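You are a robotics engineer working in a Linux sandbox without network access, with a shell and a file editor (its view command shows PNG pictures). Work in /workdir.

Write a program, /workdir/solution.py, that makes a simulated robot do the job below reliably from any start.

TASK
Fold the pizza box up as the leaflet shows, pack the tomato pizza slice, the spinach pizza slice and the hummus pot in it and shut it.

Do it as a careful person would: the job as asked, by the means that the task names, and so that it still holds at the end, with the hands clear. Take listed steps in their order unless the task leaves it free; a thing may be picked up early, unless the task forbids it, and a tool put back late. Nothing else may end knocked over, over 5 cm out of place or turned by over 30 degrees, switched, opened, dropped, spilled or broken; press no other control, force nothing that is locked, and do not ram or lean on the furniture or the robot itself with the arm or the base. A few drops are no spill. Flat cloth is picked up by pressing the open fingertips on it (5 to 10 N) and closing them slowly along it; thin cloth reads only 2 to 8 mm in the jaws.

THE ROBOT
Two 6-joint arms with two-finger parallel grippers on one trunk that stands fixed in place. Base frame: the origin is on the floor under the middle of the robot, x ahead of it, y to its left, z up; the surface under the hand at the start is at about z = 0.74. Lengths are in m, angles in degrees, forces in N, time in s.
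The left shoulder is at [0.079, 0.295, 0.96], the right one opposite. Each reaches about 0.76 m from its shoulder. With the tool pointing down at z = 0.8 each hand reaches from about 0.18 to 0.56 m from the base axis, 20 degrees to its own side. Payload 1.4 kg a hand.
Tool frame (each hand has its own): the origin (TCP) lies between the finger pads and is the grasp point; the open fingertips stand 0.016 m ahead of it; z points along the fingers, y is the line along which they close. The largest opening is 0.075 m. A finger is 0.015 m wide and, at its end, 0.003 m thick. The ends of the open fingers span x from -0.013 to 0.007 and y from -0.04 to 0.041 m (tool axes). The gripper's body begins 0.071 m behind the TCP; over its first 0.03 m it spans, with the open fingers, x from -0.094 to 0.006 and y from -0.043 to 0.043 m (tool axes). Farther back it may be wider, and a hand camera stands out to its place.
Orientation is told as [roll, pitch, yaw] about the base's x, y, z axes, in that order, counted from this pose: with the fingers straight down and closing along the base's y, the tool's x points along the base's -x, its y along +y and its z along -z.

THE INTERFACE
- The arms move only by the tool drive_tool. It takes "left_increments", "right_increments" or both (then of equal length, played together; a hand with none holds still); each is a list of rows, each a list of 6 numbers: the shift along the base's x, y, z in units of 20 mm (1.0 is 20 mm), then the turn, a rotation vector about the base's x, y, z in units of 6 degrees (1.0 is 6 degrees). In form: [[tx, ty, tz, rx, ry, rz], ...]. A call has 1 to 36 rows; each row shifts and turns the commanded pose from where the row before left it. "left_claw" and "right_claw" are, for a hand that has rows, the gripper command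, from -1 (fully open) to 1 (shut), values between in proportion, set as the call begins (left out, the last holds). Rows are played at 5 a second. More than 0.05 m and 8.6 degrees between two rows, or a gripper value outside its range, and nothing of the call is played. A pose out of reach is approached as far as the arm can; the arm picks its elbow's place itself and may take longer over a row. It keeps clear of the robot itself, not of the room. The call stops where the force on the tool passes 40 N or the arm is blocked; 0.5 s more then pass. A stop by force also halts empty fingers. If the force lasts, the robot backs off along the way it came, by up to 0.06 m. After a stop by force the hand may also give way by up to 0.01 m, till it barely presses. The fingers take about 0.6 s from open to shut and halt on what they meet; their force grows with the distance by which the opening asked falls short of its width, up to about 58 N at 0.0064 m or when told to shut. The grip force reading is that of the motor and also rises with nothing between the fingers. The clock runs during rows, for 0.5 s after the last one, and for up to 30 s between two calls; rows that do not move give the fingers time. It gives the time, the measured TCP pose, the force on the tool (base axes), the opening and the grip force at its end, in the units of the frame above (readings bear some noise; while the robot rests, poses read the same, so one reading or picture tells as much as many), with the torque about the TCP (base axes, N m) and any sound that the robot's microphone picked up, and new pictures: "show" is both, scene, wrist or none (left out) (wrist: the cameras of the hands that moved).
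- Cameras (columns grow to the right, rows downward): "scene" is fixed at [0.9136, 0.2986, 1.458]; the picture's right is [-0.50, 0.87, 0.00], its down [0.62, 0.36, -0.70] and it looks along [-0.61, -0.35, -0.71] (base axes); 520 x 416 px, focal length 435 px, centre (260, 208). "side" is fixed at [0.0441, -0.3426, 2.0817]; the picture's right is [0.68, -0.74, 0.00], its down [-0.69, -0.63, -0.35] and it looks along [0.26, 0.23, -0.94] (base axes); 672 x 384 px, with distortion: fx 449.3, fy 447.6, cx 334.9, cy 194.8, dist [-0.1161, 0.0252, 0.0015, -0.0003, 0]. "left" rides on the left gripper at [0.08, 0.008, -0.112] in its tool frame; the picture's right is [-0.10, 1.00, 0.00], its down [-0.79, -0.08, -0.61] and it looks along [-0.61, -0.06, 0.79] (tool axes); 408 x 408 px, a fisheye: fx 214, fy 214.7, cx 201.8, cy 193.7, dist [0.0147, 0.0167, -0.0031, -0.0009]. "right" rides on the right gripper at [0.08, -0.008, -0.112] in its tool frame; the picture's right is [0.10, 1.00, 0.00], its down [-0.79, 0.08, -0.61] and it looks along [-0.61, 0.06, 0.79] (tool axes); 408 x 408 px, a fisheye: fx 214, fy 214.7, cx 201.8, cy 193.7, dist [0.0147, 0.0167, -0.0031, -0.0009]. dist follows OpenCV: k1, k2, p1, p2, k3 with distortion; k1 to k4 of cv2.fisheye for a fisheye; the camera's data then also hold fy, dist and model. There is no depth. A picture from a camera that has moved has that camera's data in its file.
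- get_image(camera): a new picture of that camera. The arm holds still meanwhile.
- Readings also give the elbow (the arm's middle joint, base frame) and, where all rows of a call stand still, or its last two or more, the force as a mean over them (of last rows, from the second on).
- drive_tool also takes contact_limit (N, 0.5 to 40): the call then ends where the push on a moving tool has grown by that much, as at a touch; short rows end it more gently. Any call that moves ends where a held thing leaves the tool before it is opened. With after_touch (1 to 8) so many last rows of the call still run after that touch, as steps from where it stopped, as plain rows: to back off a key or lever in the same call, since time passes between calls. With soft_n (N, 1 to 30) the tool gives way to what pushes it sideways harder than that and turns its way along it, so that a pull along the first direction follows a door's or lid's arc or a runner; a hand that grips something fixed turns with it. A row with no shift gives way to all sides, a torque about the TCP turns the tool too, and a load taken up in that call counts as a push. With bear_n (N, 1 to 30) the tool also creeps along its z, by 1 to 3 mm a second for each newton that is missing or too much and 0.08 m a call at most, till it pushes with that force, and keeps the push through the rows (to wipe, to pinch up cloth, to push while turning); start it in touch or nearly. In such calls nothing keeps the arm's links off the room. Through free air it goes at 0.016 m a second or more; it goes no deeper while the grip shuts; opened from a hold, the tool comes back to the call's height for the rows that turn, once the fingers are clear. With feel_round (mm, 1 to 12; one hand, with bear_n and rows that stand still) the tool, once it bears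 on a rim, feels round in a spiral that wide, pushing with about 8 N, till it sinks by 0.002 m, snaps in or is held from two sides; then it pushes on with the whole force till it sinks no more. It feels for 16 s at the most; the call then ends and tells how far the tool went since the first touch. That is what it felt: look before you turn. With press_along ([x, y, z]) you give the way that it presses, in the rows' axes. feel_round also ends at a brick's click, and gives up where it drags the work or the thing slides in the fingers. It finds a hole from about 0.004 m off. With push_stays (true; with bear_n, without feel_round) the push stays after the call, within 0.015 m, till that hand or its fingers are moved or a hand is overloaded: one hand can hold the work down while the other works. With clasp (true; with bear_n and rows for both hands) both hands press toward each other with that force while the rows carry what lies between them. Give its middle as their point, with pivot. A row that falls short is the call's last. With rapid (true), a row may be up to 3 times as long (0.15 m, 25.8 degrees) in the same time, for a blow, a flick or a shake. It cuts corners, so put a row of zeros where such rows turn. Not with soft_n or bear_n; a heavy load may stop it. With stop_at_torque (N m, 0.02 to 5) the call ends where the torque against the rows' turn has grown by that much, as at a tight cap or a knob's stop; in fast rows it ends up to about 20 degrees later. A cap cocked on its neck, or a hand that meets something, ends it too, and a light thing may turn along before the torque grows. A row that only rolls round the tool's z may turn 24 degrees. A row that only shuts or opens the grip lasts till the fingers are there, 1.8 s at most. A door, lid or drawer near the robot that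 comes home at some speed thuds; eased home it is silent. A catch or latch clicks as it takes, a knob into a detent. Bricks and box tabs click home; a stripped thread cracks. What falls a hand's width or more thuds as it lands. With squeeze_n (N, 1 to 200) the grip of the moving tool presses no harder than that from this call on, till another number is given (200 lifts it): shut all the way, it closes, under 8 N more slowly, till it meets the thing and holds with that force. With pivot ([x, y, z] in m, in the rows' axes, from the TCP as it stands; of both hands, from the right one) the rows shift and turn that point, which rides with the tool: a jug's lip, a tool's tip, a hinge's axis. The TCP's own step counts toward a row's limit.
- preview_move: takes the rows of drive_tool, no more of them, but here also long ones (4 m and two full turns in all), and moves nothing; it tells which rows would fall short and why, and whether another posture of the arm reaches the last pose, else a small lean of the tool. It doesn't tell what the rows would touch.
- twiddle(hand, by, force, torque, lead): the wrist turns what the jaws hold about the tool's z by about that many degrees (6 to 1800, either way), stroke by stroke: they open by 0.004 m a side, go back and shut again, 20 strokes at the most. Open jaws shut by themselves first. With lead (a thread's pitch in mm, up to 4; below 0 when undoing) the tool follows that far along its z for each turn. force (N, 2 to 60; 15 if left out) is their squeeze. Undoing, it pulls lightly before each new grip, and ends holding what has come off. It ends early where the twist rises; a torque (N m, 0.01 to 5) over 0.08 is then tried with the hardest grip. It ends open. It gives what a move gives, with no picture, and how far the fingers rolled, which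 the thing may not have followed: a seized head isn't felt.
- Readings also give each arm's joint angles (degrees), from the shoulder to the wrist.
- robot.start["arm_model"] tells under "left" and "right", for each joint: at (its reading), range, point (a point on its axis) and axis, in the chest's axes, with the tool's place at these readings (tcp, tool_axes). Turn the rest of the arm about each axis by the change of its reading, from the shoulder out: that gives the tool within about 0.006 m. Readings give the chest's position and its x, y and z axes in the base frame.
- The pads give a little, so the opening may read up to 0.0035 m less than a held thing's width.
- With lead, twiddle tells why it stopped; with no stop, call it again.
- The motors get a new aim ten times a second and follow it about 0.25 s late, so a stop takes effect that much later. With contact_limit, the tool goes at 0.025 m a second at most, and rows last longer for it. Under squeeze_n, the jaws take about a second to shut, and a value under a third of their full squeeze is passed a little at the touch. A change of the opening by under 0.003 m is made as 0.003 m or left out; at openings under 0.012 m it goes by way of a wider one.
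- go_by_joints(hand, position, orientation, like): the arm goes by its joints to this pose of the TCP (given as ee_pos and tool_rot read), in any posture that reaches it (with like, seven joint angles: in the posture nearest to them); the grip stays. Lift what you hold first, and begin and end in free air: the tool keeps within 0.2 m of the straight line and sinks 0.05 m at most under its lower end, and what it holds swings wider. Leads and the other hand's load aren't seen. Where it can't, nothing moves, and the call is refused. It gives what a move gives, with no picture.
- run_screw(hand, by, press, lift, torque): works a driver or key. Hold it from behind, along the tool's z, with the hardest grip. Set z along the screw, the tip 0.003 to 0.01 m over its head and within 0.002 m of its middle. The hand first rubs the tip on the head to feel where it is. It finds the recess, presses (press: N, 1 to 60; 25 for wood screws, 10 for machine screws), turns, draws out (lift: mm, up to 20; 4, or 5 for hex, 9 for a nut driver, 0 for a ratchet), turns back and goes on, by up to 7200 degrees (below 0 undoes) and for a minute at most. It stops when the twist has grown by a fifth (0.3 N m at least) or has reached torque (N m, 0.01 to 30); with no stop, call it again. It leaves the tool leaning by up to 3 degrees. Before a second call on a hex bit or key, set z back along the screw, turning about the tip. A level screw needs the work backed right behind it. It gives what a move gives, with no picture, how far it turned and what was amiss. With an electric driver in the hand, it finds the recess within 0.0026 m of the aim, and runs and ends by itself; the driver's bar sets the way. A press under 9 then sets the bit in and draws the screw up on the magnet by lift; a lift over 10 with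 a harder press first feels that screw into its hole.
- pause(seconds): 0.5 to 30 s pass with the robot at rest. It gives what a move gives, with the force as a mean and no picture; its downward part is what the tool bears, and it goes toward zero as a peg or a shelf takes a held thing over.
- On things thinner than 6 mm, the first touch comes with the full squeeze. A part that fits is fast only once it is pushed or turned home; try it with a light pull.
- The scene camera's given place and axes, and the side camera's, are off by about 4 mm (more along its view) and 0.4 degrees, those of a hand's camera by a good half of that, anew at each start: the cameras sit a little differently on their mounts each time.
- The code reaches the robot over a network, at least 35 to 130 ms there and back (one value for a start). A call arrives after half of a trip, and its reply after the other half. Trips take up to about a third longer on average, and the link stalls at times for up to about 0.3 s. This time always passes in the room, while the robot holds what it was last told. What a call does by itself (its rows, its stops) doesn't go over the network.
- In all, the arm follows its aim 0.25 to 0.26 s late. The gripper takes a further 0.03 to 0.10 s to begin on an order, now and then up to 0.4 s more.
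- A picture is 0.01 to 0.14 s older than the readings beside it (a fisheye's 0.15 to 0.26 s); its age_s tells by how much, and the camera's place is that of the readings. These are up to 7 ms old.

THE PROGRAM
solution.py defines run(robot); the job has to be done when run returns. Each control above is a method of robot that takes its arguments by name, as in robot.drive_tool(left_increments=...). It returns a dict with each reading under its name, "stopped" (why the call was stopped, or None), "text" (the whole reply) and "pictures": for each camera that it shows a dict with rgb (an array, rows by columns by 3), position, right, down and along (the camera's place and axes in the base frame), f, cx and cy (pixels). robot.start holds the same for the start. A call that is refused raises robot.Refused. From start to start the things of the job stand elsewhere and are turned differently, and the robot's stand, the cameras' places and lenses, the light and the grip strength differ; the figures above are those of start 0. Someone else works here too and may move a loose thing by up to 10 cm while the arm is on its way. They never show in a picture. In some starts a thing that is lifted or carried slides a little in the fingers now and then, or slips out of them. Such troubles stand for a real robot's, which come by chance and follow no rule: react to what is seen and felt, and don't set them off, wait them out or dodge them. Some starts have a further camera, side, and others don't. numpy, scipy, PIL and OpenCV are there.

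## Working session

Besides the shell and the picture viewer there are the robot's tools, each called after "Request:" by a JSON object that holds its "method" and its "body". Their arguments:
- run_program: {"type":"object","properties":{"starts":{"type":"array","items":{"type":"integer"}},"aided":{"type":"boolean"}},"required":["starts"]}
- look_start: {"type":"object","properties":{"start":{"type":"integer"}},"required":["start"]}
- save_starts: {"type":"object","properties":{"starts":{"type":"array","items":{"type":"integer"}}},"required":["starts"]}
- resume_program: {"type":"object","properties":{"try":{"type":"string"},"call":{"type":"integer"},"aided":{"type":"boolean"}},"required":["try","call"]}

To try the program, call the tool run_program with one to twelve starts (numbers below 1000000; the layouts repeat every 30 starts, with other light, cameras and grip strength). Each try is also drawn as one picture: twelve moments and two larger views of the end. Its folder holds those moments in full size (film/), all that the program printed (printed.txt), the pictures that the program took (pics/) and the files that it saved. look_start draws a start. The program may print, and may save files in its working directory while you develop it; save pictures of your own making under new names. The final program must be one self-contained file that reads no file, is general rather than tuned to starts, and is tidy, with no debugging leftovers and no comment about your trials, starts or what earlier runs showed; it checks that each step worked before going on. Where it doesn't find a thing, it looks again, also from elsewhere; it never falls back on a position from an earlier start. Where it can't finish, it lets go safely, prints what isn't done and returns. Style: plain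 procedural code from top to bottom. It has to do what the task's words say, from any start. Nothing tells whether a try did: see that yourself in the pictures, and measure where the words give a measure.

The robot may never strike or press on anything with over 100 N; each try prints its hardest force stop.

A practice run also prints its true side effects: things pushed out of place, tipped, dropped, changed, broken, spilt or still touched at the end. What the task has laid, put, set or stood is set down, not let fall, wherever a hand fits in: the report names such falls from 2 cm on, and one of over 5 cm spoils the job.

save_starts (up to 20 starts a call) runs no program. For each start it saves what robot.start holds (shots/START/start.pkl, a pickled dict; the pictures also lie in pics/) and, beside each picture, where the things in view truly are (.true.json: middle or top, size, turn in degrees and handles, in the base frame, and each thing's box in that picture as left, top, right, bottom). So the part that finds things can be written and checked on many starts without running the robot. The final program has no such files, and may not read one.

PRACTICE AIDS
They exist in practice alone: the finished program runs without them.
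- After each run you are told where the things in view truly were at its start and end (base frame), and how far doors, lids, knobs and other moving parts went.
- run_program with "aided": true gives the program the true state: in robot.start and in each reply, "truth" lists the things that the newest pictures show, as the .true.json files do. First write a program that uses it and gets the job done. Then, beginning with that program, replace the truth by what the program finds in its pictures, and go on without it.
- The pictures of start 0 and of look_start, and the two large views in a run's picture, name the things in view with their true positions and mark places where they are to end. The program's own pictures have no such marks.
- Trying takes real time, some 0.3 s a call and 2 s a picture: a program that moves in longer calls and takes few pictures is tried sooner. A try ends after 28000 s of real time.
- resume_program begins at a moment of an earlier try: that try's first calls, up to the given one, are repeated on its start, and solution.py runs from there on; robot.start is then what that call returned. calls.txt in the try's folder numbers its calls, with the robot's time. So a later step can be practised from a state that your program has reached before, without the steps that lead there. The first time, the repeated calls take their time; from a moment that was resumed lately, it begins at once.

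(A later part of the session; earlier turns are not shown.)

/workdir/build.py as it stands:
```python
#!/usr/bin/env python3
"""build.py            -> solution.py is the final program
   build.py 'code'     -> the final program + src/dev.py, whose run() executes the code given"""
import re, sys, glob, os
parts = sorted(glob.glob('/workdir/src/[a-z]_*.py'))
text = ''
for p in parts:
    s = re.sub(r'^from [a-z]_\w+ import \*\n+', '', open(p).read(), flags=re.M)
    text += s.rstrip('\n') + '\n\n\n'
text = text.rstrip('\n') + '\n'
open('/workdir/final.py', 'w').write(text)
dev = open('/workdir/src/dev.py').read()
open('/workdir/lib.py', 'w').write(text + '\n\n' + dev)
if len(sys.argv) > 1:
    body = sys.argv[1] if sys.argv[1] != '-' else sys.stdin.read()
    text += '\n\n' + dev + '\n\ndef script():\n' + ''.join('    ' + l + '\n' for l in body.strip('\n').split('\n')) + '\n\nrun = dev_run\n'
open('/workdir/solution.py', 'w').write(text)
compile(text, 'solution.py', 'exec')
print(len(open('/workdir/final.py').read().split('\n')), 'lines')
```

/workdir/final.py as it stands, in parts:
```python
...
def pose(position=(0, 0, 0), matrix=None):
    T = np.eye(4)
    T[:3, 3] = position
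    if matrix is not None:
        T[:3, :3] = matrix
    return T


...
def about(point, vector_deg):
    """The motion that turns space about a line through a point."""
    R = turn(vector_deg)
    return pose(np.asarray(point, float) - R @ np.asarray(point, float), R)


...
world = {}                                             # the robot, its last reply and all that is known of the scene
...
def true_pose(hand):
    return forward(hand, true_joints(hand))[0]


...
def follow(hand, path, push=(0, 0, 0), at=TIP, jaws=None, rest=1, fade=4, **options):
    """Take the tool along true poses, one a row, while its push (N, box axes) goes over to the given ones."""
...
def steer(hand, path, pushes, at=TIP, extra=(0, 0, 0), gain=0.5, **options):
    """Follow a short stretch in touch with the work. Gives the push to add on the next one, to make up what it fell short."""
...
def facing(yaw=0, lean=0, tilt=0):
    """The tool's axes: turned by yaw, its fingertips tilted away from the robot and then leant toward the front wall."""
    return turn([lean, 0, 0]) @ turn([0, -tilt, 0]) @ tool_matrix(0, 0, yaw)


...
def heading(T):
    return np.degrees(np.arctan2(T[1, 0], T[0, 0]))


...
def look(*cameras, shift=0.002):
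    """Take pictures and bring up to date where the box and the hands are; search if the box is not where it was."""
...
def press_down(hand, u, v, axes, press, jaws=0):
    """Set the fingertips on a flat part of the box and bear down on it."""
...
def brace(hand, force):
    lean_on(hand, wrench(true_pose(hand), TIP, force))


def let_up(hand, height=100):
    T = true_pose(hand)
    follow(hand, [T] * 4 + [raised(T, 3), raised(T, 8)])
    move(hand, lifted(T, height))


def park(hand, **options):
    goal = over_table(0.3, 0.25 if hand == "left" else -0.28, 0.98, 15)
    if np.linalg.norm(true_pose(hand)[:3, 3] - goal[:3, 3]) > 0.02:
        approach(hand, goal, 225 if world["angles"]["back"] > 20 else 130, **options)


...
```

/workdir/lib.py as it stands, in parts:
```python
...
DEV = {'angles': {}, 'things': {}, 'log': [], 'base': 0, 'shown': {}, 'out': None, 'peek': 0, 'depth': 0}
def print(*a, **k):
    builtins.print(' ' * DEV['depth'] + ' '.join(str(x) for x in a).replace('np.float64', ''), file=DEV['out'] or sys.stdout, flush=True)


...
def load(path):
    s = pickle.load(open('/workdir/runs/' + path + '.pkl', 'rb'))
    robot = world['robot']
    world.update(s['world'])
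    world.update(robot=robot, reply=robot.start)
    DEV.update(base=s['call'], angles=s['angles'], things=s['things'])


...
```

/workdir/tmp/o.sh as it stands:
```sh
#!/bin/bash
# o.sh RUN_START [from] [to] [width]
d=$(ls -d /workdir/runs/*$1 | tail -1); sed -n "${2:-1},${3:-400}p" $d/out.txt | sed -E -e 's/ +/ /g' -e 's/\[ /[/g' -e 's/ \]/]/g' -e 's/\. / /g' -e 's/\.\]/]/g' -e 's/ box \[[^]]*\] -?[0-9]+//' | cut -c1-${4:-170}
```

```bash
cd /workdir && ls runs | tail -8; tmp/o.sh _start7 1 110 200; ls runs/067_start7 runs/067_start7/pics | head -60
```

```text
063_start28
064_start28
065_start28
066_start0
066_start1
066_start2
067_start14
067_start7
> survey 
 look#0 left 0.73 corr [-1 -4 0] err [4 4] 0.4 
 look#1 left 0.81 corr [0 1 1] err [4 4] 0.4 
saved 01_survey at call 10 t 13.1
> raise_sides 
 > shift_box 
 > press_down right 0 -25 8
 look#2 right 0.70 corr [-0 -1 -6] err [5 6] 0.3 
 look#3 right 0.68 corr [-0 -2 1] err [6 3] 0.0 
 > shift_box 
 > press_down right 0 -25 8
 look#4 right 0.70 corr [-0 1 -0] err [6 3] -0.1 
 look#5 right 0.67 corr [0 -2 -0] err [5 2] -0.1 
 > shift_box 
 > press_down right 0 -25 8
 look#6 right 0.69 corr [-0 1 -0] err [5 2] -0.2 
 look#7 right 0.67 corr [-0 -1 0] err [6 2] 0.5 
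 > first_lift near side 0
 look#8 right 0.60 corr [1 2 0] err [5 1] 0.5 
 > shift_box 
 > press_down right 0 -25 8
 look#9 right 0.71 corr [-0 -0 -1] err [5 3] 0.4 {ns: 16} 
 look#10 right 0.66 corr [1 -0 0] err [5 2] 0.4 
 > shift_box 
 > press_down right 0 -25 8
 look#11 right 0.70 corr [-0 1 -0] err [5 2] 0.3 
 look#12 right 0.67 corr [0 -1 0] err [5 2] 0.0 
 > shift_box 
 > press_down right 0 -25 8
 look#13 right 0.69 corr [-0 1 0] err [5 2] -0.0 
 look#14 right 0.67 corr [0 -1 0] err [5 3] 0.4 
 > first_lift far side 0
 look#15 right 0.64 corr [-3 0 -4] err [6 3] 0.5 
 > shift_box 
 > press_down right 0 -25 8
 look#16 right 0.72 corr [4 1 4] err [5 2] -0.5 {fs: 14} 
 look#17 right 0.65 corr [0 0 -0] err [6 1] -0.2 
 > shift_box 
 > press_down right 0 -25 8
 look#18 right 0.69 corr [-1 1 0] err [6 1] -0.3 
 look#19 right 0.65 corr [1 -1 -0] err [5 2] -0.0 
 > shift_box 
 > press_down right 0 -25 8
 look#20 right 0.69 corr [-0 1 0] err [5 1] -0.1 
 look#21 right 0.65 corr [1 -1 -0] err [6 2] 0.2 
 > first_lift inner 0
 STOPPED stopped in row 17 (right hand): the force on the tool passed its limit at 40 N (the readin
 ! Halted stopped in row 17 (right hand): the force on the tool passed its limit at 40 N (the readings are from after the stop); the commanded pose is now the measured one
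 ! Halted stopped in row 17 (right hand): the force on the tool passed its limit at 40 N (the readings are from after the stop); the commanded pose is now the measured one
> clear_hands 
look#22 left,right,scene,side 0.69 corr [2 1 -1] [-2 0 4] err [5 1] 0.5 
> raise_sides 
 > shift_box 
 > press_down right 0 -25 8
 look#23 right 0.68 corr [-0 -1 -5] err [6 2] 0.6 
 look#24 right 0.66 corr [0 -0 -1] err [6 2] 0.3 
 > shift_box 
 > press_down right 0 -25 8
 look#25 right 0.68 corr [-1 1 1] err [6 1] 0.3 
 look#26 right 0.66 corr [0 -1 -1] err [6 2] -0.6 
 > shift_box 
 > press_down right 0 -25 8
 look#27 right 0.69 corr [-0 1 0] err [6 2] -0.6 
 look#28 right 0.65 corr [1 -1 -1] err [6 1] -0.6 
 > first_lift inner 0
 look#29 right 0.66 corr [-2 -2 -2] err [6 2] -0.6 
 > shift_box 
 > press_down right 0 -25 8
 look#30 right 0.71 corr [3 3 2] err [6 4] -0.3 {inner: 11} 
 look#31 right 0.66 corr [-0 -2 -0] err [6 2] -0.4 
 > shift_box 
 > press_down right 0 -25 8
 look#32 right 0.71 corr [-0 1 0] err [6 1] -0.5 
 look#33 right 0.66 corr [0 -0 -0] err [6 2] 0.1 
 > shift_box 
 > press_down right 0 -25 8
 look#34 right 0.71 corr [0 0 0] err [7 1] 0.0 
 look#35 right 0.66 corr [0 -1 -0] err [7 2] 0.1 
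 > press_down left 10 50 25
 look#36 left 0.64 corr [-1 2 0] err [5 3] 0.3 
 > sweep near side -35 158
 look#37 right 0.67 corr [0 2 4] err [6 3] 0.3 
 23 x 0.0 r at [-134 -37.9 6.7] F [3.8 0 -0.4] w 75.0 {ns: 24}
 26 x 0.4 r at [-133 -38.1 9.2] F [3.8 0 -0] w 75.0 {ns: 28}
 27 x 0.8 r at [-132.7 -38 10.2] F [4 0 0.4] w 75.0 
 32 x 1.0 r at [-130.4 -38 13.6] F [4.3 0 0.8] w 75.0 {ns: 34}
 34 x 1.3 r at [-129.6 -38.2 15.5] F [4.5 0 1] w 75.0 {ns: 36}
 35 x 1.7 r at [-129 -38.3 16] F [4.7 0 1.1] w 75.0 
 37 x 2.1 r at [-128.1 -38.5 17.1] F [5.1 -0 1.3] w 75.0 {ns: 38}
 39 x 2.4 r at [-126.9 -39.2 18] F [5.3 -0 1.4] w 75.0 
 40 x 2.7 r at [-126.1 -39 18.8] F [5.6 -0 1.4] w 75.0 {ns: 41}
 42 x 3.0 r at [-124.9 -39.4 19.6] F [5.9 -0 1.5] w 75.0 
 look#38 right 0.66 corr [-1 -0 0] err [4 3] -0.6 {ns: 20} OFF {nbe: 9/0}
 > press_down left -50 50 25
 look#39 left 0.67 corr [-0 1 -1] err [5 2] 0.1 OFF {nbe: 7/0}
 > sweep far side -35 158
 look#40 right 0.63 corr [0 -1 -9] err [7 3] 0.3 OFF {nbe: 7/0}
 20 x 0.0 r at [134.9 -40.5 7.4] F [-3.8 -0 0] w 75.0 {fs: 22}
 21 x 0.5 r at [134.1 -40.7 8.6] F [-3.8 -0 0.5] w 75.0 
 23 x 0.8 r at [133.2 -40.8 10.2] F [-4 0 0.9] w 75.0 {fs: 26}
 27 x 1.1 r at [131.8 -40.9 12.5] F [-4.3 0 1.3] w 75.0 {fs: 29}
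 31 x 1.3 r at [130 -41.3 15.3] F [-4.5 0 1.3] w 75.0 {fs: 33}
 33 x 1.7 r at [129.1 -41.5 16.7] F [-4.7 0 1.4] w 75.0 {fs: 35}
 36 x 1.9 r at [127.2 -41.8 18.7] F [-5 0 1.5] w 75.0 {fs: 38}
 40 x 2.1 r at [125.2 -42.4 21] F [-5.2 -0 1.3] w 75.0 {fs: 41}
 45 x 2.3 r at [122.4 -42.8 23.7] F [-5.5 0 1.1] w 75.0 {fs: 45}
 49 x 2.4 r at [120 -43.1 25.7] F [-5.7 0 0.7] w 75.0 {fs: 49}
 55 x 2.5 r at [116.1 -43.2 28.6] F [-5.9 -0 0.3] w 75.0 {fs: 54}
 77 x 1.6 r at [100.8 -43.2 36.5] F [-5.3 0 0.8] w 75.0 {fs: 75}
 96 x 0.9 r at [86.9 -43.4 38.3] F [-4.4 0 0] w 75.0 {fs: 92}
runs/067_start7:
01_survey.pkl
02_raise_sides.pkl
calls.txt
film
film.png
log.pkl
out.txt
pics
printed.txt
solution.py
survey.pkl

runs/067_start7/pics:
000_left.json
000_left.png
000_right.json
000_right.png
000_scene.json
000_scene.png
000_side.json
000_side.png
004_scene.json
004_scene.png
005_side.json
005_side.png
006_left.json
006_left.png
007_right.json
007_right.png
009_left.json
009_left.png
012_left.json
012_left.png
016_right.json
016_right.png
030_right.json
030_right.png
031_scene.json
031_scene.png
032_side.json
032_side.png
034_right.json
034_right.png
047_right.json
047_right.png
048_scene.json
048_scene.png
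049_side.json
049_side.png
051_right.json
051_right.png
064_right.json
064_right.png
065_scene.json
065_scene.png
066_side.json
066_side.png
069_right.json
069_right.png
```

```bash
cd /workdir && tmp/o.sh _start14 1 50 200; head -c 3000 runs/067_start14/calls.txt; cat tmp/lay.py | head -40
```

```text
> survey 
 look#0 left 0.75 corr [-0 -1 1] err [-6 -0] -0.2 
 look#1 left 0.71 corr [-1 -2 -2] err [-7 2] -0.5 
saved 01_survey at call 10 t 11.2
> raise_sides 
 > shift_box 
 > press_down right 0 -25 8
 look#2 right 0.70 corr [1 -2 2] err [-9 1] -0.4 
 ! Halted the box has been moved
 ! Halted the box has been moved
> clear_hands 
look#3 left,right,scene,side 0.83 corr [0 -0 1] [-1 1 -1] err [-5 -0] -0.4 
> raise_sides 
 > shift_box 
 > press_down right 0 -25 8
 look#4 right 0.72 corr [1 -2 3] err [-7 0] -0.5 
 ! Halted the box has been moved
 ! Halted the box has been moved
> clear_hands 
look#5 left,right,scene,side 0.84 corr [-1 -0 -0] [-0 2 -1] err [-5 0] -0.4 
Traceback (most recent call last):
 File "solution.py", line 1701, in dev_run
 script()
 ~~~~~~^^
 File "solution.py", line 1714, in script
 until_done(step, step.__name__, 2)
 ~~~~~~~~~~^^^^^^^^^^^^^^^^^^^^^^^^
 File "solution.py", line 1539, in until_done
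 raise NotDone(failure)
<run_path>.NotDone: raise_sides

end: call 68 t 114.5 real 89 s cpu 21 s
1 2.0 s drive_tool
2 4.0 s drive_tool
3 4.0 s get_image
4 4.1 s get_image
5 5.3 s get_image
6 5.4 s get_image
7 8.3 s drive_tool
8 8.4 s get_image
9 11.2 s drive_tool
10 11.3 s get_image
11 30.4 s drive_tool
12 33.7 s drive_tool
13 33.8 s get_image
14 36.2 s drive_tool
15 38.2 s drive_tool
16 40.0 s drive_tool
17 40.7 s drive_tool
18 42.7 s drive_tool
19 44.7 s drive_tool
20 46.8 s drive_tool
21 48.8 s drive_tool
22 50.6 s drive_tool
23 52.1 s drive_tool
24 53.7 s drive_tool
25 55.2 s drive_tool
26 57.4 s drive_tool
27 60.0 s drive_tool
28 60.0 s get_image
29 60.2 s get_image
30 60.2 s get_image
31 62.3 s drive_tool
32 64.1 s drive_tool
33 65.8 s drive_tool
34 68.6 s drive_tool
35 71.0 s drive_tool
36 71.0 s get_image
37 71.1 s get_image
38 71.2 s get_image
39 71.2 s get_image
40 74.1 s drive_tool
41 77.4 s drive_tool
42 77.5 s get_image
43 79.9 s drive_tool
44 81.9 s drive_tool
45 83.8 s drive_tool
46 84.5 s drive_tool
47 86.5 s drive_tool
48 88.4 s drive_tool
49 90.6 s drive_tool
50 92.6 s drive_tool
51 94.3 s drive_tool
52 95.9 s drive_tool
53 97.5 s drive_tool
54 99.0 s drive_tool
55 101.2 s drive_tool
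56 103.7 s drive_tool
57 103.8 s get_image
58 103.9 s get_image
59 104.0 s get_image
60 106.1 s drive_tool
61 107.8 s drive_tool
62 109.6 s drive_tool
63 112.2 s drive_tool
64 114.5 s drive_tool
65 114.6 s get_image
66 114.7 s get_image
67 114.7 s get_image
68 114.8 s get_image
import json,glob,numpy as np
def truth(s):
    d={}
    for f in sorted(glob.glob(f'/workdir/shots/{s}/pics/*.true.json')):
        j=json.load(open(f))
        for t in (j if isinstance(j,list) else j['things']):
            if t['name']=='leaflet' and t['centre'][1]>0.3: continue
            d.setdefault(t['name'],t)
    return d
if __name__=='__main__':
  for s in range(30):
    d=truth(s); b=d['pizza box']; g=lambda n:(d[n]['centre'][:2],int(d[n]['yaw'])) if n in d else None
    print(s,b['centre'][:2],int((b['yaw'])%360-180),'leaf',g('leaflet'),'T',g('tomato pizza slice'),'S',g('spinach pizza slice'),'H',g('hummus pot')[0] if g('hummus pot') else None,'rack',g('drying block'))
```

```bash
cd /workdir && ./build.py - <<'EOF'
load('067_start14/01_survey')
def tb(tag):
    world['robot'].get_image(camera='scene')
    t = DEV['things']['pizza box']
    print(tag, 'hand', (true_pose('right')[:3,3]*1000).round(1), 'box', np.array(t['centre'][:2])*1000, t['yaw'], 'F', world['reply']['right_force'], 'push', world['right']['push'][:3].round(1))
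park('left')
for tilt, press, jaws in ((12, 8, 75), (12, 16, 75), (0, 8, 75), (0, 8, 0), (25, 8, 75)):
    press_down('right', 0, -25, facing(0, 0, tilt), press, jaws)
    tb(f'start {tilt} {press} {jaws}')
    T = true_pose('right')
    extra = np.zeros(3)
    s = 1 if press == 8 and jaws and tilt != 0 else -1
    for k in range(4):
        rows = [pose([0, s*0.002*(4*k+j+1), 0]) @ T for j in range(4)]
        extra = steer('right', rows, (0, s*0.35*press, -press), extra=extra) * [1, 1, 0]
        tb(k)
    let_up('right', 100)
    try:
        look('right', shift=0.04)
    except Halted as e:
        print(e)
EOF
```

```text
1540 lines
```

Request:
{"method": "resume_program", "body": {"try": "067_start14", "call": 10, "aided": true}}

```text
start 14: the program ran to its end; ended at 124 s after 93 calls; force stops 0; side effects: none; picture: runs/068_start14/film.png
truly, at the start (base frame, m): pizza box middle [0.429, -0.143, 0.741], turned 141.0 degrees; tomato pizza slice middle [0.331, 0.203, 0.748], turned 167.0 degrees; pizza box inside top [0.428, -0.145, 0.743], turned 141.0 degrees; spinach pizza slice middle [0.458, 0.129, 0.748], turned -101.0 degrees; hummus pot middle [0.589, 0.051, 0.75], turned 6.0 degrees; pizza box right back ear middle [0.272, -0.153, 0.741], turned to 0.0 degrees (shut 90.0, open 0.0); pan support middle [0.409, 0.244, 0.781], turned 90.0 degrees; pizza box back wall middle [0.363, -0.226, 0.741], turned to -0.0 degrees (shut 90.0, open 0.0); pizza box right front ear middle [0.406, 0.013, 0.741], turned to -0.0 degrees (shut 90.0, open 0.0); pizza box right lid wing middle [0.215, -0.241, 0.741], turned to 0.0 degrees (shut 90.0, open 0.0); pizza box right side middle [0.338, -0.071, 0.741], turned to 0.0 degrees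 (shut 90.0, open 0.0); pan support middle [0.453, 0.244, 0.781], turned 90.0 degrees; pizza box lid middle [0.299, -0.305, 0.741], turned to 0.0 degrees (shut 90.0, open 0.0); pan support middle [0.497, 0.244, 0.781], turned 90.0 degrees; drying block middle [0.475, 0.258, 0.752], turned -90.0 degrees; pizza box left back ear middle [0.453, -0.298, 0.741], turned to 0.0 degrees (shut 90.0, open 0.0)
truly, at the end (base frame, m): pizza box middle [0.422, -0.171, 0.741], turned 141.0 degrees; tomato pizza slice middle [0.331, 0.203, 0.748], turned 167.0 degrees; pizza box inside top [0.421, -0.172, 0.743], turned 141.0 degrees; spinach pizza slice middle [0.458, 0.129, 0.748], turned -101.0 degrees; hummus pot middle [0.589, 0.051, 0.75], turned 6.0 degrees; pizza box back wall middle [0.355, -0.253, 0.742], turned to 0.0 degrees (shut 90.0, open 0.0); pizza box right side middle [0.332, -0.097, 0.742], turned to 0.2 degrees (shut 90.0, open 0.0); pizza box front wall middle [0.49, -0.088, 0.742], turned to 0.0 degrees (shut 90.0, open 0.0); pizza box left side middle [0.512, -0.244, 0.742], turned to 0.1 degrees (shut 90.0, open 0.0); pizza box right back ear middle [0.266, -0.179, 0.742], turned to 0.2 degrees (shut 90.0, open 0.0); pizza box wall top middle [0.507, -0.067, 0.742], turned to 0.0 degrees (shut 90.0, open 0.0); pizza box left back ear middle [0.445, -0.326, 0.742], turned to 0.1 degrees (shut 90.0, open 0.0); pizza box right front ear middle [0.401, -0.014, 0.742], turned to 0.0 degrees (shut 90.0, open 0.0); pizza box left front ear middle [0.58, -0.161, 0.742], turned to 0.0 degrees (shut 90.0, open 0.0); pizza box inner wall middle [0.525, -0.045, 0.742], turned to 0.0 degrees (shut 90.0, open 0.0); pizza box lid middle [0.291, -0.331, 0.742], turned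 to -0.0 degrees (shut 90.0, open 0.0)
truly, parts that move: pizza box right back ear turns from 90 (shut) to 0 (open) degrees: 0 at the start, 0 to 0.2 on the way, 0.2 at the end; pizza box back wall turns from 90 (shut) to 0 (open) degrees: -0 at the start, -0 to -0 on the way, 0 at the end; pizza box right front ear turns from 90 (shut) to 0 (open) degrees: -0 at the start, -0 to -0 on the way, 0 at the end; pizza box right lid wing turns from 90 (shut) to 0 (open) degrees: 0 at the start, 0 to 0 on the way, 0 at the end; pizza box right side turns from 90 (shut) to 0 (open) degrees: 0 at the start, 0 to 0.2 on the way, 0.2 at the end; pizza box lid turns from 90 (shut) to 0 (open) degrees: 0 at the start, 0 to 0 on the way, -0 at the end; pizza box left back ear turns from 90 (shut) to 0 (open) degrees: 0 at the start, 0 to 0.1 on the way, 0.1 at the end; pizza box lid flap turns from 90 (shut) to 0 (open) degrees: 0 at the start, 0 to 0 on the way, 0 at the end
```

```bash
cd /workdir && tmp/o.sh _start14 1 60 200
```

```text
> press_down right 0 -25 8 75
 look#0 right 0.69 corr [2 -1 2] err [-9 1] -0.4 
start 12 8 75 hand [403.8 -154 759.5].0 F [0.1, -1.8, 5.3] push [0 0 -8]
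0 hand [407.4 -146.4 759].0 F [-4.5, -5.2, 8.7] push [1.5 2.2 -7.6]
1 hand [408.7 -141.2 759.2].0 F [-6.0, -6.5, 8.5] push [1.1 2.6 -7.7]
2 hand [410.1 -133.2 758.9].0 F [-4.0, -6.7, 8.5] push [0.6 2.9 -7.5]
3 hand [409.6 -124.1 759].0 F [-5.1, -6.2, 7.9] push [0.1 3.1 -7.6]
look#1 right 0.71 corr [-1 -1 -2] err [-10 2] -0.8 
> press_down right 0 -25 16 75
 look#2 right 0.71 corr [-0 1 2] err [-9 1] -0.8 
start 12 16 75 hand [406 -133.1 758.1].0 F [-0.4, 1.0, 14.8] push [0 0 -16]
0 hand [399.9 -138.1 757.2].0 F [5.2, 6.4, 12.6] push [-3.1 -4.7 -16]
1 hand [397.3 -143.8 757.2].0 F [5.3, 7.3, 12.4] push [-2.5 -5.4 -16]
2 hand [395.4 -150.2 757.3].0 F [5.0, 8.0, 12.8] push [-1.8 -6.2 -16]
3 hand [395 -161 757.8].0 F [3.2, 7.7, 12.4] push [-1 -6.7 -16.3]
look#3 right 0.72 corr [-0 0 -1] err [-9 1] -1.0 
> press_down right 0 -25 8 75
 look#4 right 0.70 corr [1 -0 2] err [-8 1] -1.0 
start 0 8 75 hand [402.9 -158.3 758.3].0 F [-1.0, -1.5, 6.6] push [0 0 -8]
0 hand [400.7 -162.8 758.5].0 F [5.1, 4.9, 6.1] push [-1.6 -2.5 -8]
1 hand [398.9 -170.7 758.9].0 F [5.3, 5.7, 5.3] push [-1.3 -2.9 -8.1]
2 hand [398.1 -179.1 758.5].0 F [4.9, 5.2, 6.5] push [-1 -3.3 -8]
3 hand [399.3 -187.9 758.7].0 F [4.7, 5.7, 5.9] push [-0.8 -3.5 -8.1]
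look#5 right 0.69 corr [1 1 -2] err [-7 1] -0.3 
> press_down right 0 -25 8 0
 look#6 right 0.68 corr [0 -1 1] err [-8 1] -0.3 
start 0 8 0 hand [401.9 -181.6 758.3].0 F [0.3, 0.8, 6.1] push [0 0 -8]
0 hand [400.7 -186.9 758.7].0 F [4.1, 5.8, 5.3] push [-1.7 -2.5 -8]
1 hand [398.7 -194.6 758.3].0 F [4.6, 5.0, 6.3] push [-1.5 -2.8 -8]
2 hand [397.9 -204.9 758.7].0 F [6.0, 5.8, 4.6] push [-1.2 -2.9 -8.2]
3 hand [398.1 -213.2 758.6].0 F [5.7, 4.5, 6.3] push [-1 -2.9 -8.1]
look#7 right 0.69 corr [0 1 -1] err [-6 0] -0.3 
> press_down right 0 -25 8 75
 look#8 right 0.72 corr [-1 -2 -1] err [-8 0] -0.3 
start 25 8 75 hand [391.3 -202.1 758.7].0 F [1.1, -0.2, 5.3] push [0 0 -8]
0 hand [393.5 -195.6 758.3].0 F [-5.4, -6.6, 8.6] push [1.5 2.3 -7.6]
1 hand [393.9 -188.6 758].0 F [-4.3, -7.0, 9.4] push [1.1 2.6 -7.4]
2 hand [394.3 -179.4 757.9].0 F [-3.9, -5.9, 8.8] push [0.7 2.8 -7.3]
3 hand [394.9 -171 757.8].0 F [-4.8, -6.9, 9.5] push [0.2 3 -7.2]
look#9 right 0.73 corr [-0 -0 -1] err [-8 1] -1.0 
end: call 103 t 124.0 real 88 s cpu 3 s
```

```bash
cd /workdir && grep -v "^>" runs/068_start14/out.txt | cut -c1-130; cat runs/067_start14/out.txt | head -12; python3 - <<'EOF'
import pickle,sys
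sys.path.insert(0,'/workdir')
import lib, numpy as np
s=pickle.load(open('runs/067_start14/01_survey.pkl','rb'))
print(s['world']['box'])
EOF
```

```text
 look#0 right 0.69 corr [ 2. -1.  2.] box [0.429, -0.143] -39 err [-9.  1.] -0.4  
start 12 8 75 hand [ 403.8 -154.   759.5] box [ 429. -143.] 141.0 F [0.1, -1.8, 5.3] push [ 0.  0. -8.]
0 hand [ 407.4 -146.4  759. ] box [ 432. -138.] 141.0 F [-4.5, -5.2, 8.7] push [ 1.5  2.2 -7.6]
1 hand [ 408.7 -141.2  759.2] box [ 433. -135.] 141.0 F [-6.0, -6.5, 8.5] push [ 1.1  2.6 -7.7]
2 hand [ 410.1 -133.2  758.9] box [ 434. -129.] 142.0 F [-4.0, -6.7, 8.5] push [ 0.6  2.9 -7.5]
3 hand [ 409.6 -124.1  759. ] box [ 433. -122.] 142.0 F [-5.1, -6.2, 7.9] push [ 0.1  3.1 -7.6]
look#1 right 0.71 corr [-1. -1. -2.] box [0.433, -0.122] -38 err [-10.   2.] -0.8  
 look#2 right 0.71 corr [-0.  1.  2.] box [0.433, -0.122] -38 err [-9.  1.] -0.8  
start 12 16 75 hand [ 406.  -133.1  758.1] box [ 433. -122.] 142.0 F [-0.4, 1.0, 14.8] push [  0.   0. -16.]
0 hand [ 399.9 -138.1  757.2] box [ 431. -125.] 142.0 F [5.2, 6.4, 12.6] push [ -3.1  -4.7 -16. ]
1 hand [ 397.3 -143.8  757.2] box [ 428. -130.] 142.0 F [5.3, 7.3, 12.4] push [ -2.5  -5.4 -16. ]
2 hand [ 395.4 -150.2  757.3] box [ 427. -135.] 142.0 F [5.0, 8.0, 12.8] push [ -1.8  -6.2 -16. ]
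3 hand [ 395.  -161.   757.8] box [ 426. -144.] 142.0 F [3.2, 7.7, 12.4] push [ -1.   -6.7 -16.3]
look#3 right 0.72 corr [-0.  0. -1.] box [0.426, -0.144] -38 err [-9.  1.] -1.0  
 look#4 right 0.70 corr [ 1. -0.  2.] box [0.426, -0.144] -38 err [-8.  1.] -1.0  
start 0 8 75 hand [ 402.9 -158.3  758.3] box [ 426. -144.] 142.0 F [-1.0, -1.5, 6.6] push [ 0.  0. -8.]
0 hand [ 400.7 -162.8  758.5] box [ 425. -147.] 142.0 F [5.1, 4.9, 6.1] push [-1.6 -2.5 -8. ]
1 hand [ 398.9 -170.7  758.9] box [ 423. -153.] 142.0 F [5.3, 5.7, 5.3] push [-1.3 -2.9 -8.1]
2 hand [ 398.1 -179.1  758.5] box [ 423. -159.] 141.0 F [4.9, 5.2, 6.5] push [-1.  -3.3 -8. ]
3 hand [ 399.3 -187.9  758.7] box [ 423. -166.] 141.0 F [4.7, 5.7, 5.9] push [-0.8 -3.5 -8.1]
look#5 right 0.69 corr [ 1.  1. -2.] box [0.423, -0.166] -39 err [-7.  1.] -0.3  
 look#6 right 0.68 corr [ 0. -1.  1.] box [0.423, -0.166] -39 err [-8.  1.] -0.3  
start 0 8 0 hand [ 401.9 -181.6  758.3] box [ 423. -166.] 141.0 F [0.3, 0.8, 6.1] push [ 0.  0. -8.]
0 hand [ 400.7 -186.9  758.7] box [ 422. -169.] 141.0 F [4.1, 5.8, 5.3] push [-1.7 -2.5 -8. ]
1 hand [ 398.7 -194.6  758.3] box [ 421. -176.] 141.0 F [4.6, 5.0, 6.3] push [-1.5 -2.8 -8. ]
2 hand [ 397.9 -204.9  758.7] box [ 419. -186.] 141.0 F [6.0, 5.8, 4.6] push [-1.2 -2.9 -8.2]
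3 hand [ 398.1 -213.2  758.6] box [ 419. -193.] 141.0 F [5.7, 4.5, 6.3] push [-1.  -2.9 -8.1]
look#7 right 0.69 corr [ 0.  1. -1.] box [0.419, -0.193] -40 err [-6.  0.] -0.3  
 look#8 right 0.72 corr [-1. -2. -1.] box [0.419, -0.193] -40 err [-8.  0.] -0.3  
start 25 8 75 hand [ 391.3 -202.1  758.7] box [ 419. -193.] 140.0 F [1.1, -0.2, 5.3] push [ 0.  0. -8.]
0 hand [ 393.5 -195.6  758.3] box [ 421. -189.] 141.0 F [-5.4, -6.6, 8.6] push [ 1.5  2.3 -7.6]
1 hand [ 393.9 -188.6  758. ] box [ 422. -184.] 141.0 F [-4.3, -7.0, 9.4] push [ 1.1  2.6 -7.4]
2 hand [ 394.3 -179.4  757.9] box [ 422. -177.] 141.0 F [-3.9, -5.9, 8.8] push [ 0.7  2.8 -7.3]
3 hand [ 394.9 -171.   757.8] box [ 422. -171.] 141.0 F [-4.8, -6.9, 9.5] push [ 0.2  3.  -7.2]
look#9 right 0.73 corr [-0. -0. -1.] box [0.422, -0.171] -39 err [-8.  1.] -1.0  
end: call 103 t 124.0 real 88 s cpu 3 s
> survey 
 look#0 left 0.75 corr [-0. -1.  1.] box [0.429, -0.143] -39 err [-6. -0.] -0.2  
 look#1 left 0.71 corr [-1. -2. -2.] box [0.429, -0.143] -39 err [-7.  2.] -0.5  
saved 01_survey at call 10 t 11.2
> raise_sides 
 > shift_box 
  > press_down right 0 -25 8
   look#2 right 0.70 corr [ 1. -2.  2.] box [0.429, -0.143] -39 err [-9.  1.] -0.4  
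  ! Halted the box has been moved
 ! Halted the box has been moved
> clear_hands 
look#3 left,right,scene,side 0.83 corr [ 0. -0.  1.] [-1.  1. -1.] box [0.426, -0.156] -38 err [-5. -0.] -0.4  
[[ 0.8  0.6  0.   0.4]
 [-0.6  0.8  0.  -0.1]
 [ 0.   0.   1.   0.7]
 [ 0.   0.   0.   1. ]]
```

```bash
cd /workdir && ./build.py - <<'EOF'
load('067_start14/01_survey')
def tb(tag):
    world['robot'].get_image(camera='scene')
    t = DEV['things']['pizza box']
    T = true_pose('right')
    print(tag, 'hand', (T[:3,3]*1000).round(1), round(heading(T),1), 'B', np.array(t['centre'][:2])*1000, t['yaw'], 'F', world['reply']['right_force'], 'push', world['right']['push'][:3].round(1))
def relook():
    let_up('right', 100)
    try:
        look('right', shift=0.04)
    except Halted as e:
        print(e)
park('left')
press_down('right', 0, -25, facing(0, 0, 12), 8, 75)
tb('start')
for s in (1, -1):
    T = true_pose('right')
    follow('right', [pose([0, s*0.01*k, 0]) @ T for k in range(7)], np.array([0, s*3.3, -8]) @ world['box'][:3,:3], fade=1)
    tb('fast')
brace('right', np.array([0, -2.0, -8]) @ world['box'][:3,:3])
tb('brace')
world['reply'] = world['robot'].pause(seconds=10)
tb('paused')
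relook()
for u, v, yaw in ((-116, 0, 0), (0, -106, 90), (-107, -220, 0)):
    press_down('right', u, v, facing(yaw, 0, 0), 8, 75)
    tb('start')
    T = true_pose('right')
    s = 1
    follow('right', [about(T[:3,3], [0, 0, s*3*k]) @ T for k in range(7)], (0, 0, -8, 0, 0, s*0.25), fade=1)
    tb('turn')
    relook()
EOF
```

```text
1540 lines
```

Request:
{"method": "resume_program", "body": {"try": "067_start14", "call": 10, "aided": true}}

```text
start 14: the program ran to its end; ended at 91 s after 48 calls; force stops 0; side effects: none; picture: runs/069_start14/film.png
truly, at the start (base frame, m): pizza box middle [0.429, -0.143, 0.741], turned 141.0 degrees; tomato pizza slice middle [0.331, 0.203, 0.748], turned 167.0 degrees; pizza box inside top [0.428, -0.145, 0.743], turned 141.0 degrees; spinach pizza slice middle [0.458, 0.129, 0.748], turned -101.0 degrees; hummus pot middle [0.589, 0.051, 0.75], turned 6.0 degrees; pizza box right back ear middle [0.272, -0.153, 0.741], turned to 0.0 degrees (shut 90.0, open 0.0); pan support middle [0.409, 0.244, 0.781], turned 90.0 degrees; pizza box back wall middle [0.363, -0.226, 0.741], turned to -0.0 degrees (shut 90.0, open 0.0); pizza box right front ear middle [0.406, 0.013, 0.741], turned to -0.0 degrees (shut 90.0, open 0.0); pizza box right lid wing middle [0.215, -0.241, 0.741], turned to 0.0 degrees (shut 90.0, open 0.0); pizza box right side middle [0.338, -0.071, 0.741], turned to 0.0 degrees (shut 90.0, open 0.0); pan support middle [0.453, 0.244, 0.781], turned 90.0 degrees; pizza box lid middle [0.299, -0.305, 0.741], turned to 0.0 degrees (shut 90.0, open 0.0); pan support middle [0.497, 0.244, 0.781], turned 90.0 degrees; drying block middle [0.475, 0.258, 0.752], turned -90.0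 degrees; pizza box left back ear middle [0.453, -0.298, 0.741], turned to 0.0 degrees (shut 90.0, open 0.0)
truly, at the end (base frame, m): pizza box middle [0.425, -0.144, 0.741], turned 143.0 degrees; tomato pizza slice middle [0.331, 0.203, 0.748], turned 167.0 degrees; pizza box inside top [0.424, -0.146, 0.743], turned 143.0 degrees; spinach pizza slice middle [0.458, 0.129, 0.748], turned -101.0 degrees; hummus pot middle [0.589, 0.051, 0.75], turned 6.0 degrees; pizza box right lid wing middle [0.214, -0.249, 0.742], turned to 0.0 degrees (shut 90.0, open 0.0); pizza box lid middle [0.301, -0.31, 0.741], turned to -0.0 degrees (shut 90.0, open 0.0); pizza box right back ear middle [0.269, -0.159, 0.742], turned to 0.1 degrees (shut 90.0, open 0.0); pizza box lid flap middle [0.243, -0.387, 0.741], turned to -0.0 degrees (shut 90.0, open 0.0); pizza box back wall middle [0.361, -0.229, 0.741], turned to 0.0 degrees (shut 90.0, open 0.0); pan support middle [0.409, 0.244, 0.781], turned 90.0 degrees; pizza box left lid wing middle [0.383, -0.376, 0.742], turned to 0.0 degrees (shut 90.0, open 0.0); pizza box right side middle [0.332, -0.074, 0.742], turned to 0.0 degrees (shut 90.0, open 0.0); pan support middle [0.453, 0.244, 0.781], turned 90.0 degrees; small enamel disc middle [0.298, 0.34, 0.747], turned -90.0 degrees; pizza box left back ear middle [0.454, -0.299, 0.742], turned to 0.2 degrees (shut 90.0, open 0.0)
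truly, parts that move: pizza box right back ear turns from 90 (shut) to 0 (open) degrees: 0 at the start, 0 to 0.1 on the way, 0.1 at the end; pizza box back wall turns from 90 (shut) to 0 (open) degrees: -0 at the start, -0 to -0 on the way, 0 at the end; pizza box right front ear turns from 90 (shut) to 0 (open) degrees: -0 at the start, -0 to 0.1 on the way, 0.1 at the end; pizza box right lid wing turns from 90 (shut) to 0 (open) degrees: 0 at the start, 0 to 0 on the way, 0 at the end; pizza box right side turns from 90 (shut) to 0 (open) degrees: 0 at the start, 0 to 0.2 on the way, 0 at the end; pizza box lid turns from 90 (shut) to 0 (open) degrees: 0 at the start, 0 to 0 on the way, -0 at the end; pizza box left back ear turns from 90 (shut) to 0 (open) degrees: 0 at the start, 0 to 0.2 on the way, 0.2 at the end; pizza box lid flap turns from 90 (shut) to 0 (open) degrees: 0 at the start, 0 to 0 on the way, -0 at the end
```

```bash
cd /workdir && cat $(ls -d runs/*_start14 | tail -1)/out.txt | cut -c1-150
```

```text
> press_down right 0 -25 8 75
 look#0 right 0.69 corr [ 1. -2.  2.] box [0.429, -0.143] -39 err [-9.  1.] -0.4  
start hand [ 404.2 -153.9  759.1] 140.5 B [ 429. -143.] 141.0 F [-2.0, 0.2, 5.5] push [ 0.  0. -8.]
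fast hand [405.6 -92.5 758.9] 141.2 B [ 429. -108.] 142.0 F [-4.7, -6.8, 7.8] push [ 0.   3.3 -8. ]
fast hand [ 402.5 -149.4  759.2] 140.7 B [ 426. -146.] 142.0 F [4.3, 6.0, 6.8] push [-0.  -3.3 -8. ]
brace hand [ 402.2 -149.   758.7] 140.7 B [ 426. -146.] 142.0 F [-1.2, 1.3, 8.6] push [ 0. -2. -8.]
paused hand [ 402.2 -149.   758.8] 140.7 B [ 426. -146.] 142.0 F [-0.3, 0.8, 8.1] push [ 0. -2. -8.]
look#1 right 0.70 corr [ 0. -0. -2.] box [0.426, -0.146] -38 err [-7.  0.] -1.1  
> press_down right -116 0 8 75
 look#2 right 0.74 corr [ 1. -1.  1.] box [0.426, -0.146] -38 err [-8. -0.] -1.1  
start hand [329.3 -71.6 758.1] 140.9 B [ 426. -146.] 142.0 F [1.1, 0.3, 6.5] push [ 0.  0. -8.]
turn hand [333.7 -71.8 757.3] 158.8 B [ 426. -145.] 142.0 F [-2.2, -3.5, 8.8] push [ 0.  0. -8.]
look#3 right 0.74 corr [ 0.  1. -1.] box [0.426, -0.145] -38 err [-9.  1.] -0.4  
> press_down right 0 -106 8 75
 look#4 right 0.69 corr [-1.  2.  2.] box [0.426, -0.145] -38 err [-8. -0.] -0.3  
start hand [ 357.2 -219.8  758.7] -128.0 B [ 426. -145.] 142.0 F [-0.2, -0.9, 5.1] push [ 0.  0. -8.]
turn hand [ 353.7 -223.8  759.1] -109.4 B [ 425. -144.] 143.0 F [3.0, -0.2, 4.2] push [ 0.  0. -8.]
look#5 right 0.68 corr [ 1.  1. -1.] box [0.425, -0.144] -37 err [-10.   2.] -0.4  
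> press_down right -107 -220 8 75
 look#6 right 0.75 corr [-1.  0. -2.] box [0.425, -0.144] -37 err [-8. -1.] -0.0  
 NOTE right hand out of reach, approached as far as the arm can: row 3 (row 3: the arm would meet the robot's body; short by 0.018 m and 0.0 degrees)
 ! Halted a pose was out of reach
Traceback (most recent call last):
  File "solution.py", line 1701, in dev_run
    script()
    ~~~~~~^^
  File "solution.py", line 1735, in script
    press_down('right', u, v, facing(yaw, 0, 0), 8, 75)
    ~~~~~~~~~~^^^^^^^^^^^^^^^^^^^^^^^^^^^^^^^^^^^^^^^^^
  File "solution.py", line 1674, in g
    result = f(*a, **k)
  File "solution.py", line 1017, in press_down
    move(hand, spot((u, v, 15), axes))
    ~~~~^^^^^^^^^^^^^^^^^^^^^^^^^^^^^^
  File "solution.py", line 729, in move
    joints = follow(hand, path[1:-1] + ending, **options)
  File "solution.py", line 708, in follow
    if play({hand: commands + commands[-1:] * rest}, None if jaws is None else {hand: jaws}, **options):
       ~~~~^^^^^^^^^^^^^^^^^^^^^^^^^^^^^^^^^^^^^^^^^^^^^^^^^^^^^^^^^^^^^^^^^^^^^^^^^^^^^^^^^^^^^^^^^^^^
  File "solution.py", line 681, in play
    raise Halted("a pose was out of reach")
<run_path>.Halted: a pose was out of reach

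end: call 58 t 90.9 real 46 s cpu 2 s
```

```bash
cd /workdir && cat tmp/plan.py; python3 tmp/lay.py | cut -c1-200; grep -n "def shift\|def drag\|def slide\|def carry" -A28 old/src1/*.py | head -80
```

```text
import sys; sys.path.insert(0,'/workdir')
from lib import *
import lib
sys.path.insert(0,'/workdir/tmp')
from lay import truth
class R: pass
for s in range(30):
    r=R(); r.start=pickle.load(open(f'/workdir/shots/{s}/start.pkl','rb')); start_arms(r)
    d=truth(s); b=d['pizza box']
    world.update(angles=dict.fromkeys(HINGES,0.0),cameras={},food={n:pose([*d[n]['centre'][:2],TABLE+FOOD_SIZE[n][2]],turn([0,0,d[n]['yaw']])) for n in FOOD_SIZE if n in d})
    world['box']=pose([*b['centre'][:2],TABLE],turn([0,0,b['yaw']-180]))
    for h in HANDS: calibrate_mount(h,r.start)
    views=[view_of(c,p) for c,p in r.start['pictures'].items()]
    world["near edge"] = table_end(views, 0, np.arange(0.08, 0.45, 0.002), np.arange(-0.45, 0.3, 0.01))
    world["wall"] = table_end(views, 1, np.arange(-0.8, -0.3, 0.002), world["near edge"] + np.arange(0.02, 0.35, 0.01))
    world["far limit"] = max(0.515, box_points(world["box"])[:, 0].max() - 0.01)
    world['taken']=np.zeros(CELLS.shape[:3],bool)
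    if 'drying block' in d:
        c=d['drying block']['centre']; world['taken']=(abs(CELLS[...,0]-c[0])<0.09)&(abs(CELLS[...,1]-c[1]+.005)<0.04)&(CELLS[...,2]<0.825)
    line=f"{s:2d} e {world['near edge']:.2f} w {world['wall']:.2f} ({b['centre'][0]:.2f} {b['centre'][1]:.2f} {heading(world['box']):3.0f})"; t=time.time()
    for stage,then in (('start',{}),('sides',{'near side':90,'far side':90,'inner':14}),('ears',dict.fromkeys(EARS,85)),('front',dict(front=90,top=90,inner=90)),('lid',{'far wing':90,'near wing':90,'flap':45,'back':40}),('shut',{})):
        B=choose_station(stage); c=station_cost(stage,B,obstacles(),np.inf)
        line+=f" | {'stay' if B is world['box'] else f'{B[0,3]:.2f} {B[1,3]:.2f} {heading(B):.0f}'} c{c:.0f}"
        world['box']=B; world['angles'].update(then)
    print(line,f'{time.time()-t:.1f}s')
0 [0.342, -0.09] -11 leaf None T ([0.26, 0.268], 170) S ([0.411, 0.136], -100) H [0.58, 0.241] rack ([0.425, 0.308], -90)
1 [0.458, -0.256] -16 leaf None T ([0.575, 0.103], 177) S ([0.463, 0.088], 120) H [0.353, 0.138] rack None
2 [0.433, -0.16] 18 leaf None T ([0.351, 0.131], -61) S ([0.591, 0.051], -79) H [0.64, -0.034] rack None
3 [0.407, -0.19] -5 leaf None T ([0.272, 0.158], 161) S ([0.474, 0.101], -12) H [0.616, 0.213] rack None
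4 [0.491, -0.015] 22 leaf None T ([0.382, 0.283], -16) S ([0.521, 0.248], -113) H [0.633, 0.173] rack None
5 [0.397, -0.103] 21 leaf None T ([0.259, 0.2], 24) S ([0.404, 0.176], 72) H [0.589, 0.119] rack ([0.425, 0.308], -90)
6 [0.467, -0.195] -17 leaf None T ([0.413, 0.104], 150) S ([0.582, 0.051], -97) H [0.722, 0.125] rack None
7 [0.459, -0.171] -20 leaf None T ([0.36, 0.145], -29) S ([0.687, 0.049], 29) H [0.591, 0.056] rack None
8 [0.424, -0.109] 20 leaf None T ([0.349, 0.16], -122) S ([0.502, 0.089], -116) H [0.645, 0.088] rack None
9 [0.452, -0.178] -11 leaf None T ([0.363, 0.098], 111) S ([0.496, 0.054], -104) H [0.601, 0.039] rack ([0.525, 0.158], -90)
10 [0.498, -0.061] 5 leaf None T ([0.418, 0.335], -42) S ([0.636, 0.198], 4) H [0.441, 0.215] rack None
11 [0.367, -0.184] 9 leaf None T ([0.42, 0.155], -94) S ([0.541, 0.013], 45) H [0.601, 0.128] rack None
12 [0.511, -0.16] -21 leaf None T ([0.342, 0.173], 49) S ([0.495, 0.155], -18) H [0.624, 0.238] rack None
13 [0.488, -0.26] 9 leaf None T ([0.54, 0.026], 126) S ([0.686, -0.092], -175) H [0.653, 0.013] rack None
14 [0.429, -0.143] -39 leaf None T ([0.331, 0.203], 167) S ([0.458, 0.129], -101) H [0.589, 0.051] rack ([0.475, 0.258], -90)
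15 [0.363, -0.054] 15 leaf None T ([0.342, 0.187], -78) S ([0.25, 0.279], -95) H [0.462, 0.172] rack None
16 [0.474, -0.191] -8 leaf None T ([0.316, 0.094], 41) S ([0.451, 0.049], -80) H [0.309, 0.248] rack ([0.475, 0.258], -90)
17 [0.4, -0.163] 9 leaf None T ([0.333, 0.171], 178) S ([0.435, 0.13], -134) H [0.595, 0.078] rack None
18 [0.464, -0.076] -11 leaf None T ([0.352, 0.223], 156) S ([0.751, 0.155], -111) H [0.64, 0.117] rack ([0.525, 0.258], -90)
19 [0.503, -0.166] 0 leaf None T ([0.398, 0.042], 162) S ([0.504, 0.083], -33) H [0.64, 0.05] rack None
20 [0.453, -0.101] 7 leaf None T ([0.373, 0.178], -4) S ([0.525, 0.131], -103) H [0.601, 0.21] rack None
21 [0.339, -0.117] -14 leaf None T ([0.302, 0.148], -65) S ([0.447, 0.133], 21) H [0.57, 0.214] rack None
22 [0.411, 0.02] -7 leaf None T ([0.315, 0.29], -130) S ([0.534, 0.253], -93) H [0.688, 0.189] rack None
23 [0.428, -0.204] -24 leaf None T ([0.379, 0.079], -173) S ([0.566, 0.077], 176) H [0.717, 0.188] rack None
24 [0.509, -0.148] -27 leaf None T ([0.4, 0.105], 125) S ([0.59, 0.11], -100) H [0.741, 0.125] rack ([0.575, 0.208], -90)
25 [0.476, -0.189] -1 leaf None T ([0.337, 0.105], 10) S ([0.475, 0.074], -115) H [0.62, 0.035] rack None
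26 [0.434, -0.175] -24 leaf None T ([0.307, 0.162], 53) S ([0.509, 0.075], -88) H [0.605, 0.158] rack None
27 [0.471, -0.19] -4 leaf None T ([0.321, 0.158], -88) S ([0.345, 0.068], -112) H [0.519, 0.144] rack ([0.475, 0.258], -90)
28 [0.387, -0.124] 4 leaf None T ([0.326, 0.181], -153) S ([0.573, 0.091], 11) H [0.711, 0.115] rack None
29 [0.452, -0.122] -24 leaf None T ([0.383, 0.239], -170) S ([0.574, 0.12], 164) H [0.374, 0.123] rack None
old/src1/d_fold.py:245:def drag(hand, shift, spin=0):
old/src1/d_fold.py-246-    G = lambda z: tp((0, 78, z), RM(0))
old/src1/d_fold.py-247-    move(hand, G(90), opening=0.04, squeeze_n=200); look(hand)
old/src1/d_fold.py-248-    move(hand, G(30), step=0.01); settle(hand, G(30), within=0.002)
old/src1/d_fold.py-249-    follow(hand, [G(30)] * 5, opening=0, squeeze_n=40); peek(hand, f"pinched {where(hand)}")
old/src1/d_fold.py-250-    T = true_pose(hand); M = pose(world["box"][:3, :3] @ mm(*shift, 0)) @ about(world["box"][:3, 3], [0, 0, spin])
old/src1/d_fold.py-251-    move(hand, M @ T, step=0.008); settle(hand, M @ T, within=0.002); world["box"] = M @ world["box"]; peek(hand, f"dragged {where(hand)}")
old/src1/d_fold.py-252-    follow(hand, [M @ T] * 3, opening=0.04, squeeze_n=200); move(hand, G(100)); look(hand, tag="dragged")
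old/src1/d_fold.py-253-
old/src1/d_fold.py-254-def RT(v, z, lean, w=0, tilt=0, u=0): return tp((u, v, z), RM(0, [0, -tilt, 0], [lean, 0, 0]), (0, w / 2 + 2, 16))
old/src1/d_fold.py-255-def raise_lid(hand="right"):
old/src1/d_fold.py-256-    def G(t, r): return RT(-81.5 - r * cosd(t), 1.3 + r * sind(t), np.interp(t, [20, 55], [28, 45]), tilt=np.interp(r, [100, 200], [0, 8]))
old/src1/d_fold.py-257-    move(hand, G(16, 262), opening=0, squeeze_n=200); move(hand, G(11, 250)); look(hand)
old/src1/d_fold.py-258-    move(hand, G(0.9, 234), step=0.01); settle(hand, G(0.7, 234), within=0.002)
old/src1/d_fold.py-259-    follow(hand, [G(0.7, r) for r in np.linspace(234, 211, 6)[1:]], push=world['box'][:3, :3] @ [0, 1.5, 0]); peek(hand, f"under {where(hand)}")
old/src1/d_fold.py-260-    way = np.array([(0.7, 211, .5), (15, 208, 1), (30, 201, 1), (45, 185, 1), (58, 150, 1.2), (70, 110, 1.6), (82, 75, 2.4), (94, 62, 3.2), (99, 62, 4)])
old/src1/d_fold.py-261-    for a, b in zip(way, way[1:]):
old/src1/d_fold.py-262-        rows = [a + (b - a) * f for f in np.linspace(0, 1, 7)[1:]]
old/src1/d_fold.py-263-        follow(hand, [G(*r[:2]) for r in rows], push=[world["box"][:3, :3] @ [0, sind(r[0]), cosd(r[0])] * r[2] for r in rows]); peek(hand, f"{b[:2]} {where(hand)}")
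old/src1/d_fold.py-264-    follow(hand, [G(t, r) for t, r in np.linspace((92, 62), (48, 80), 10)], ramp=8); peek(hand, f"back {where(hand)}")
old/src1/d_fold.py-265-    move(hand, G(42, 130)); look(hand, tag="raised")
old/src1/d_fold.py-266-
old/src1/d_fold.py-267-def both(paths, pushes, **options):
old/src1/d_fold.py-268-    commands = {}
old/src1/d_fold.py-269-    for hand, path in paths.items():
old/src1/d_fold.py-270-        wrenches = [wrench(T, [0, 0, TIP], world["box"][:3, :3] @ f) for T, f in zip(path, pushes[hand])]
old/src1/d_fold.py-271-        commands[hand] = command_rows(hand, path, wrenches)[0]; commands[hand] += commands[hand][-1:]; world[hand]["push"] = wrenches[-1]
old/src1/d_fold.py-272-    return play(commands, **options)
old/src1/d_fold.py-273-
```

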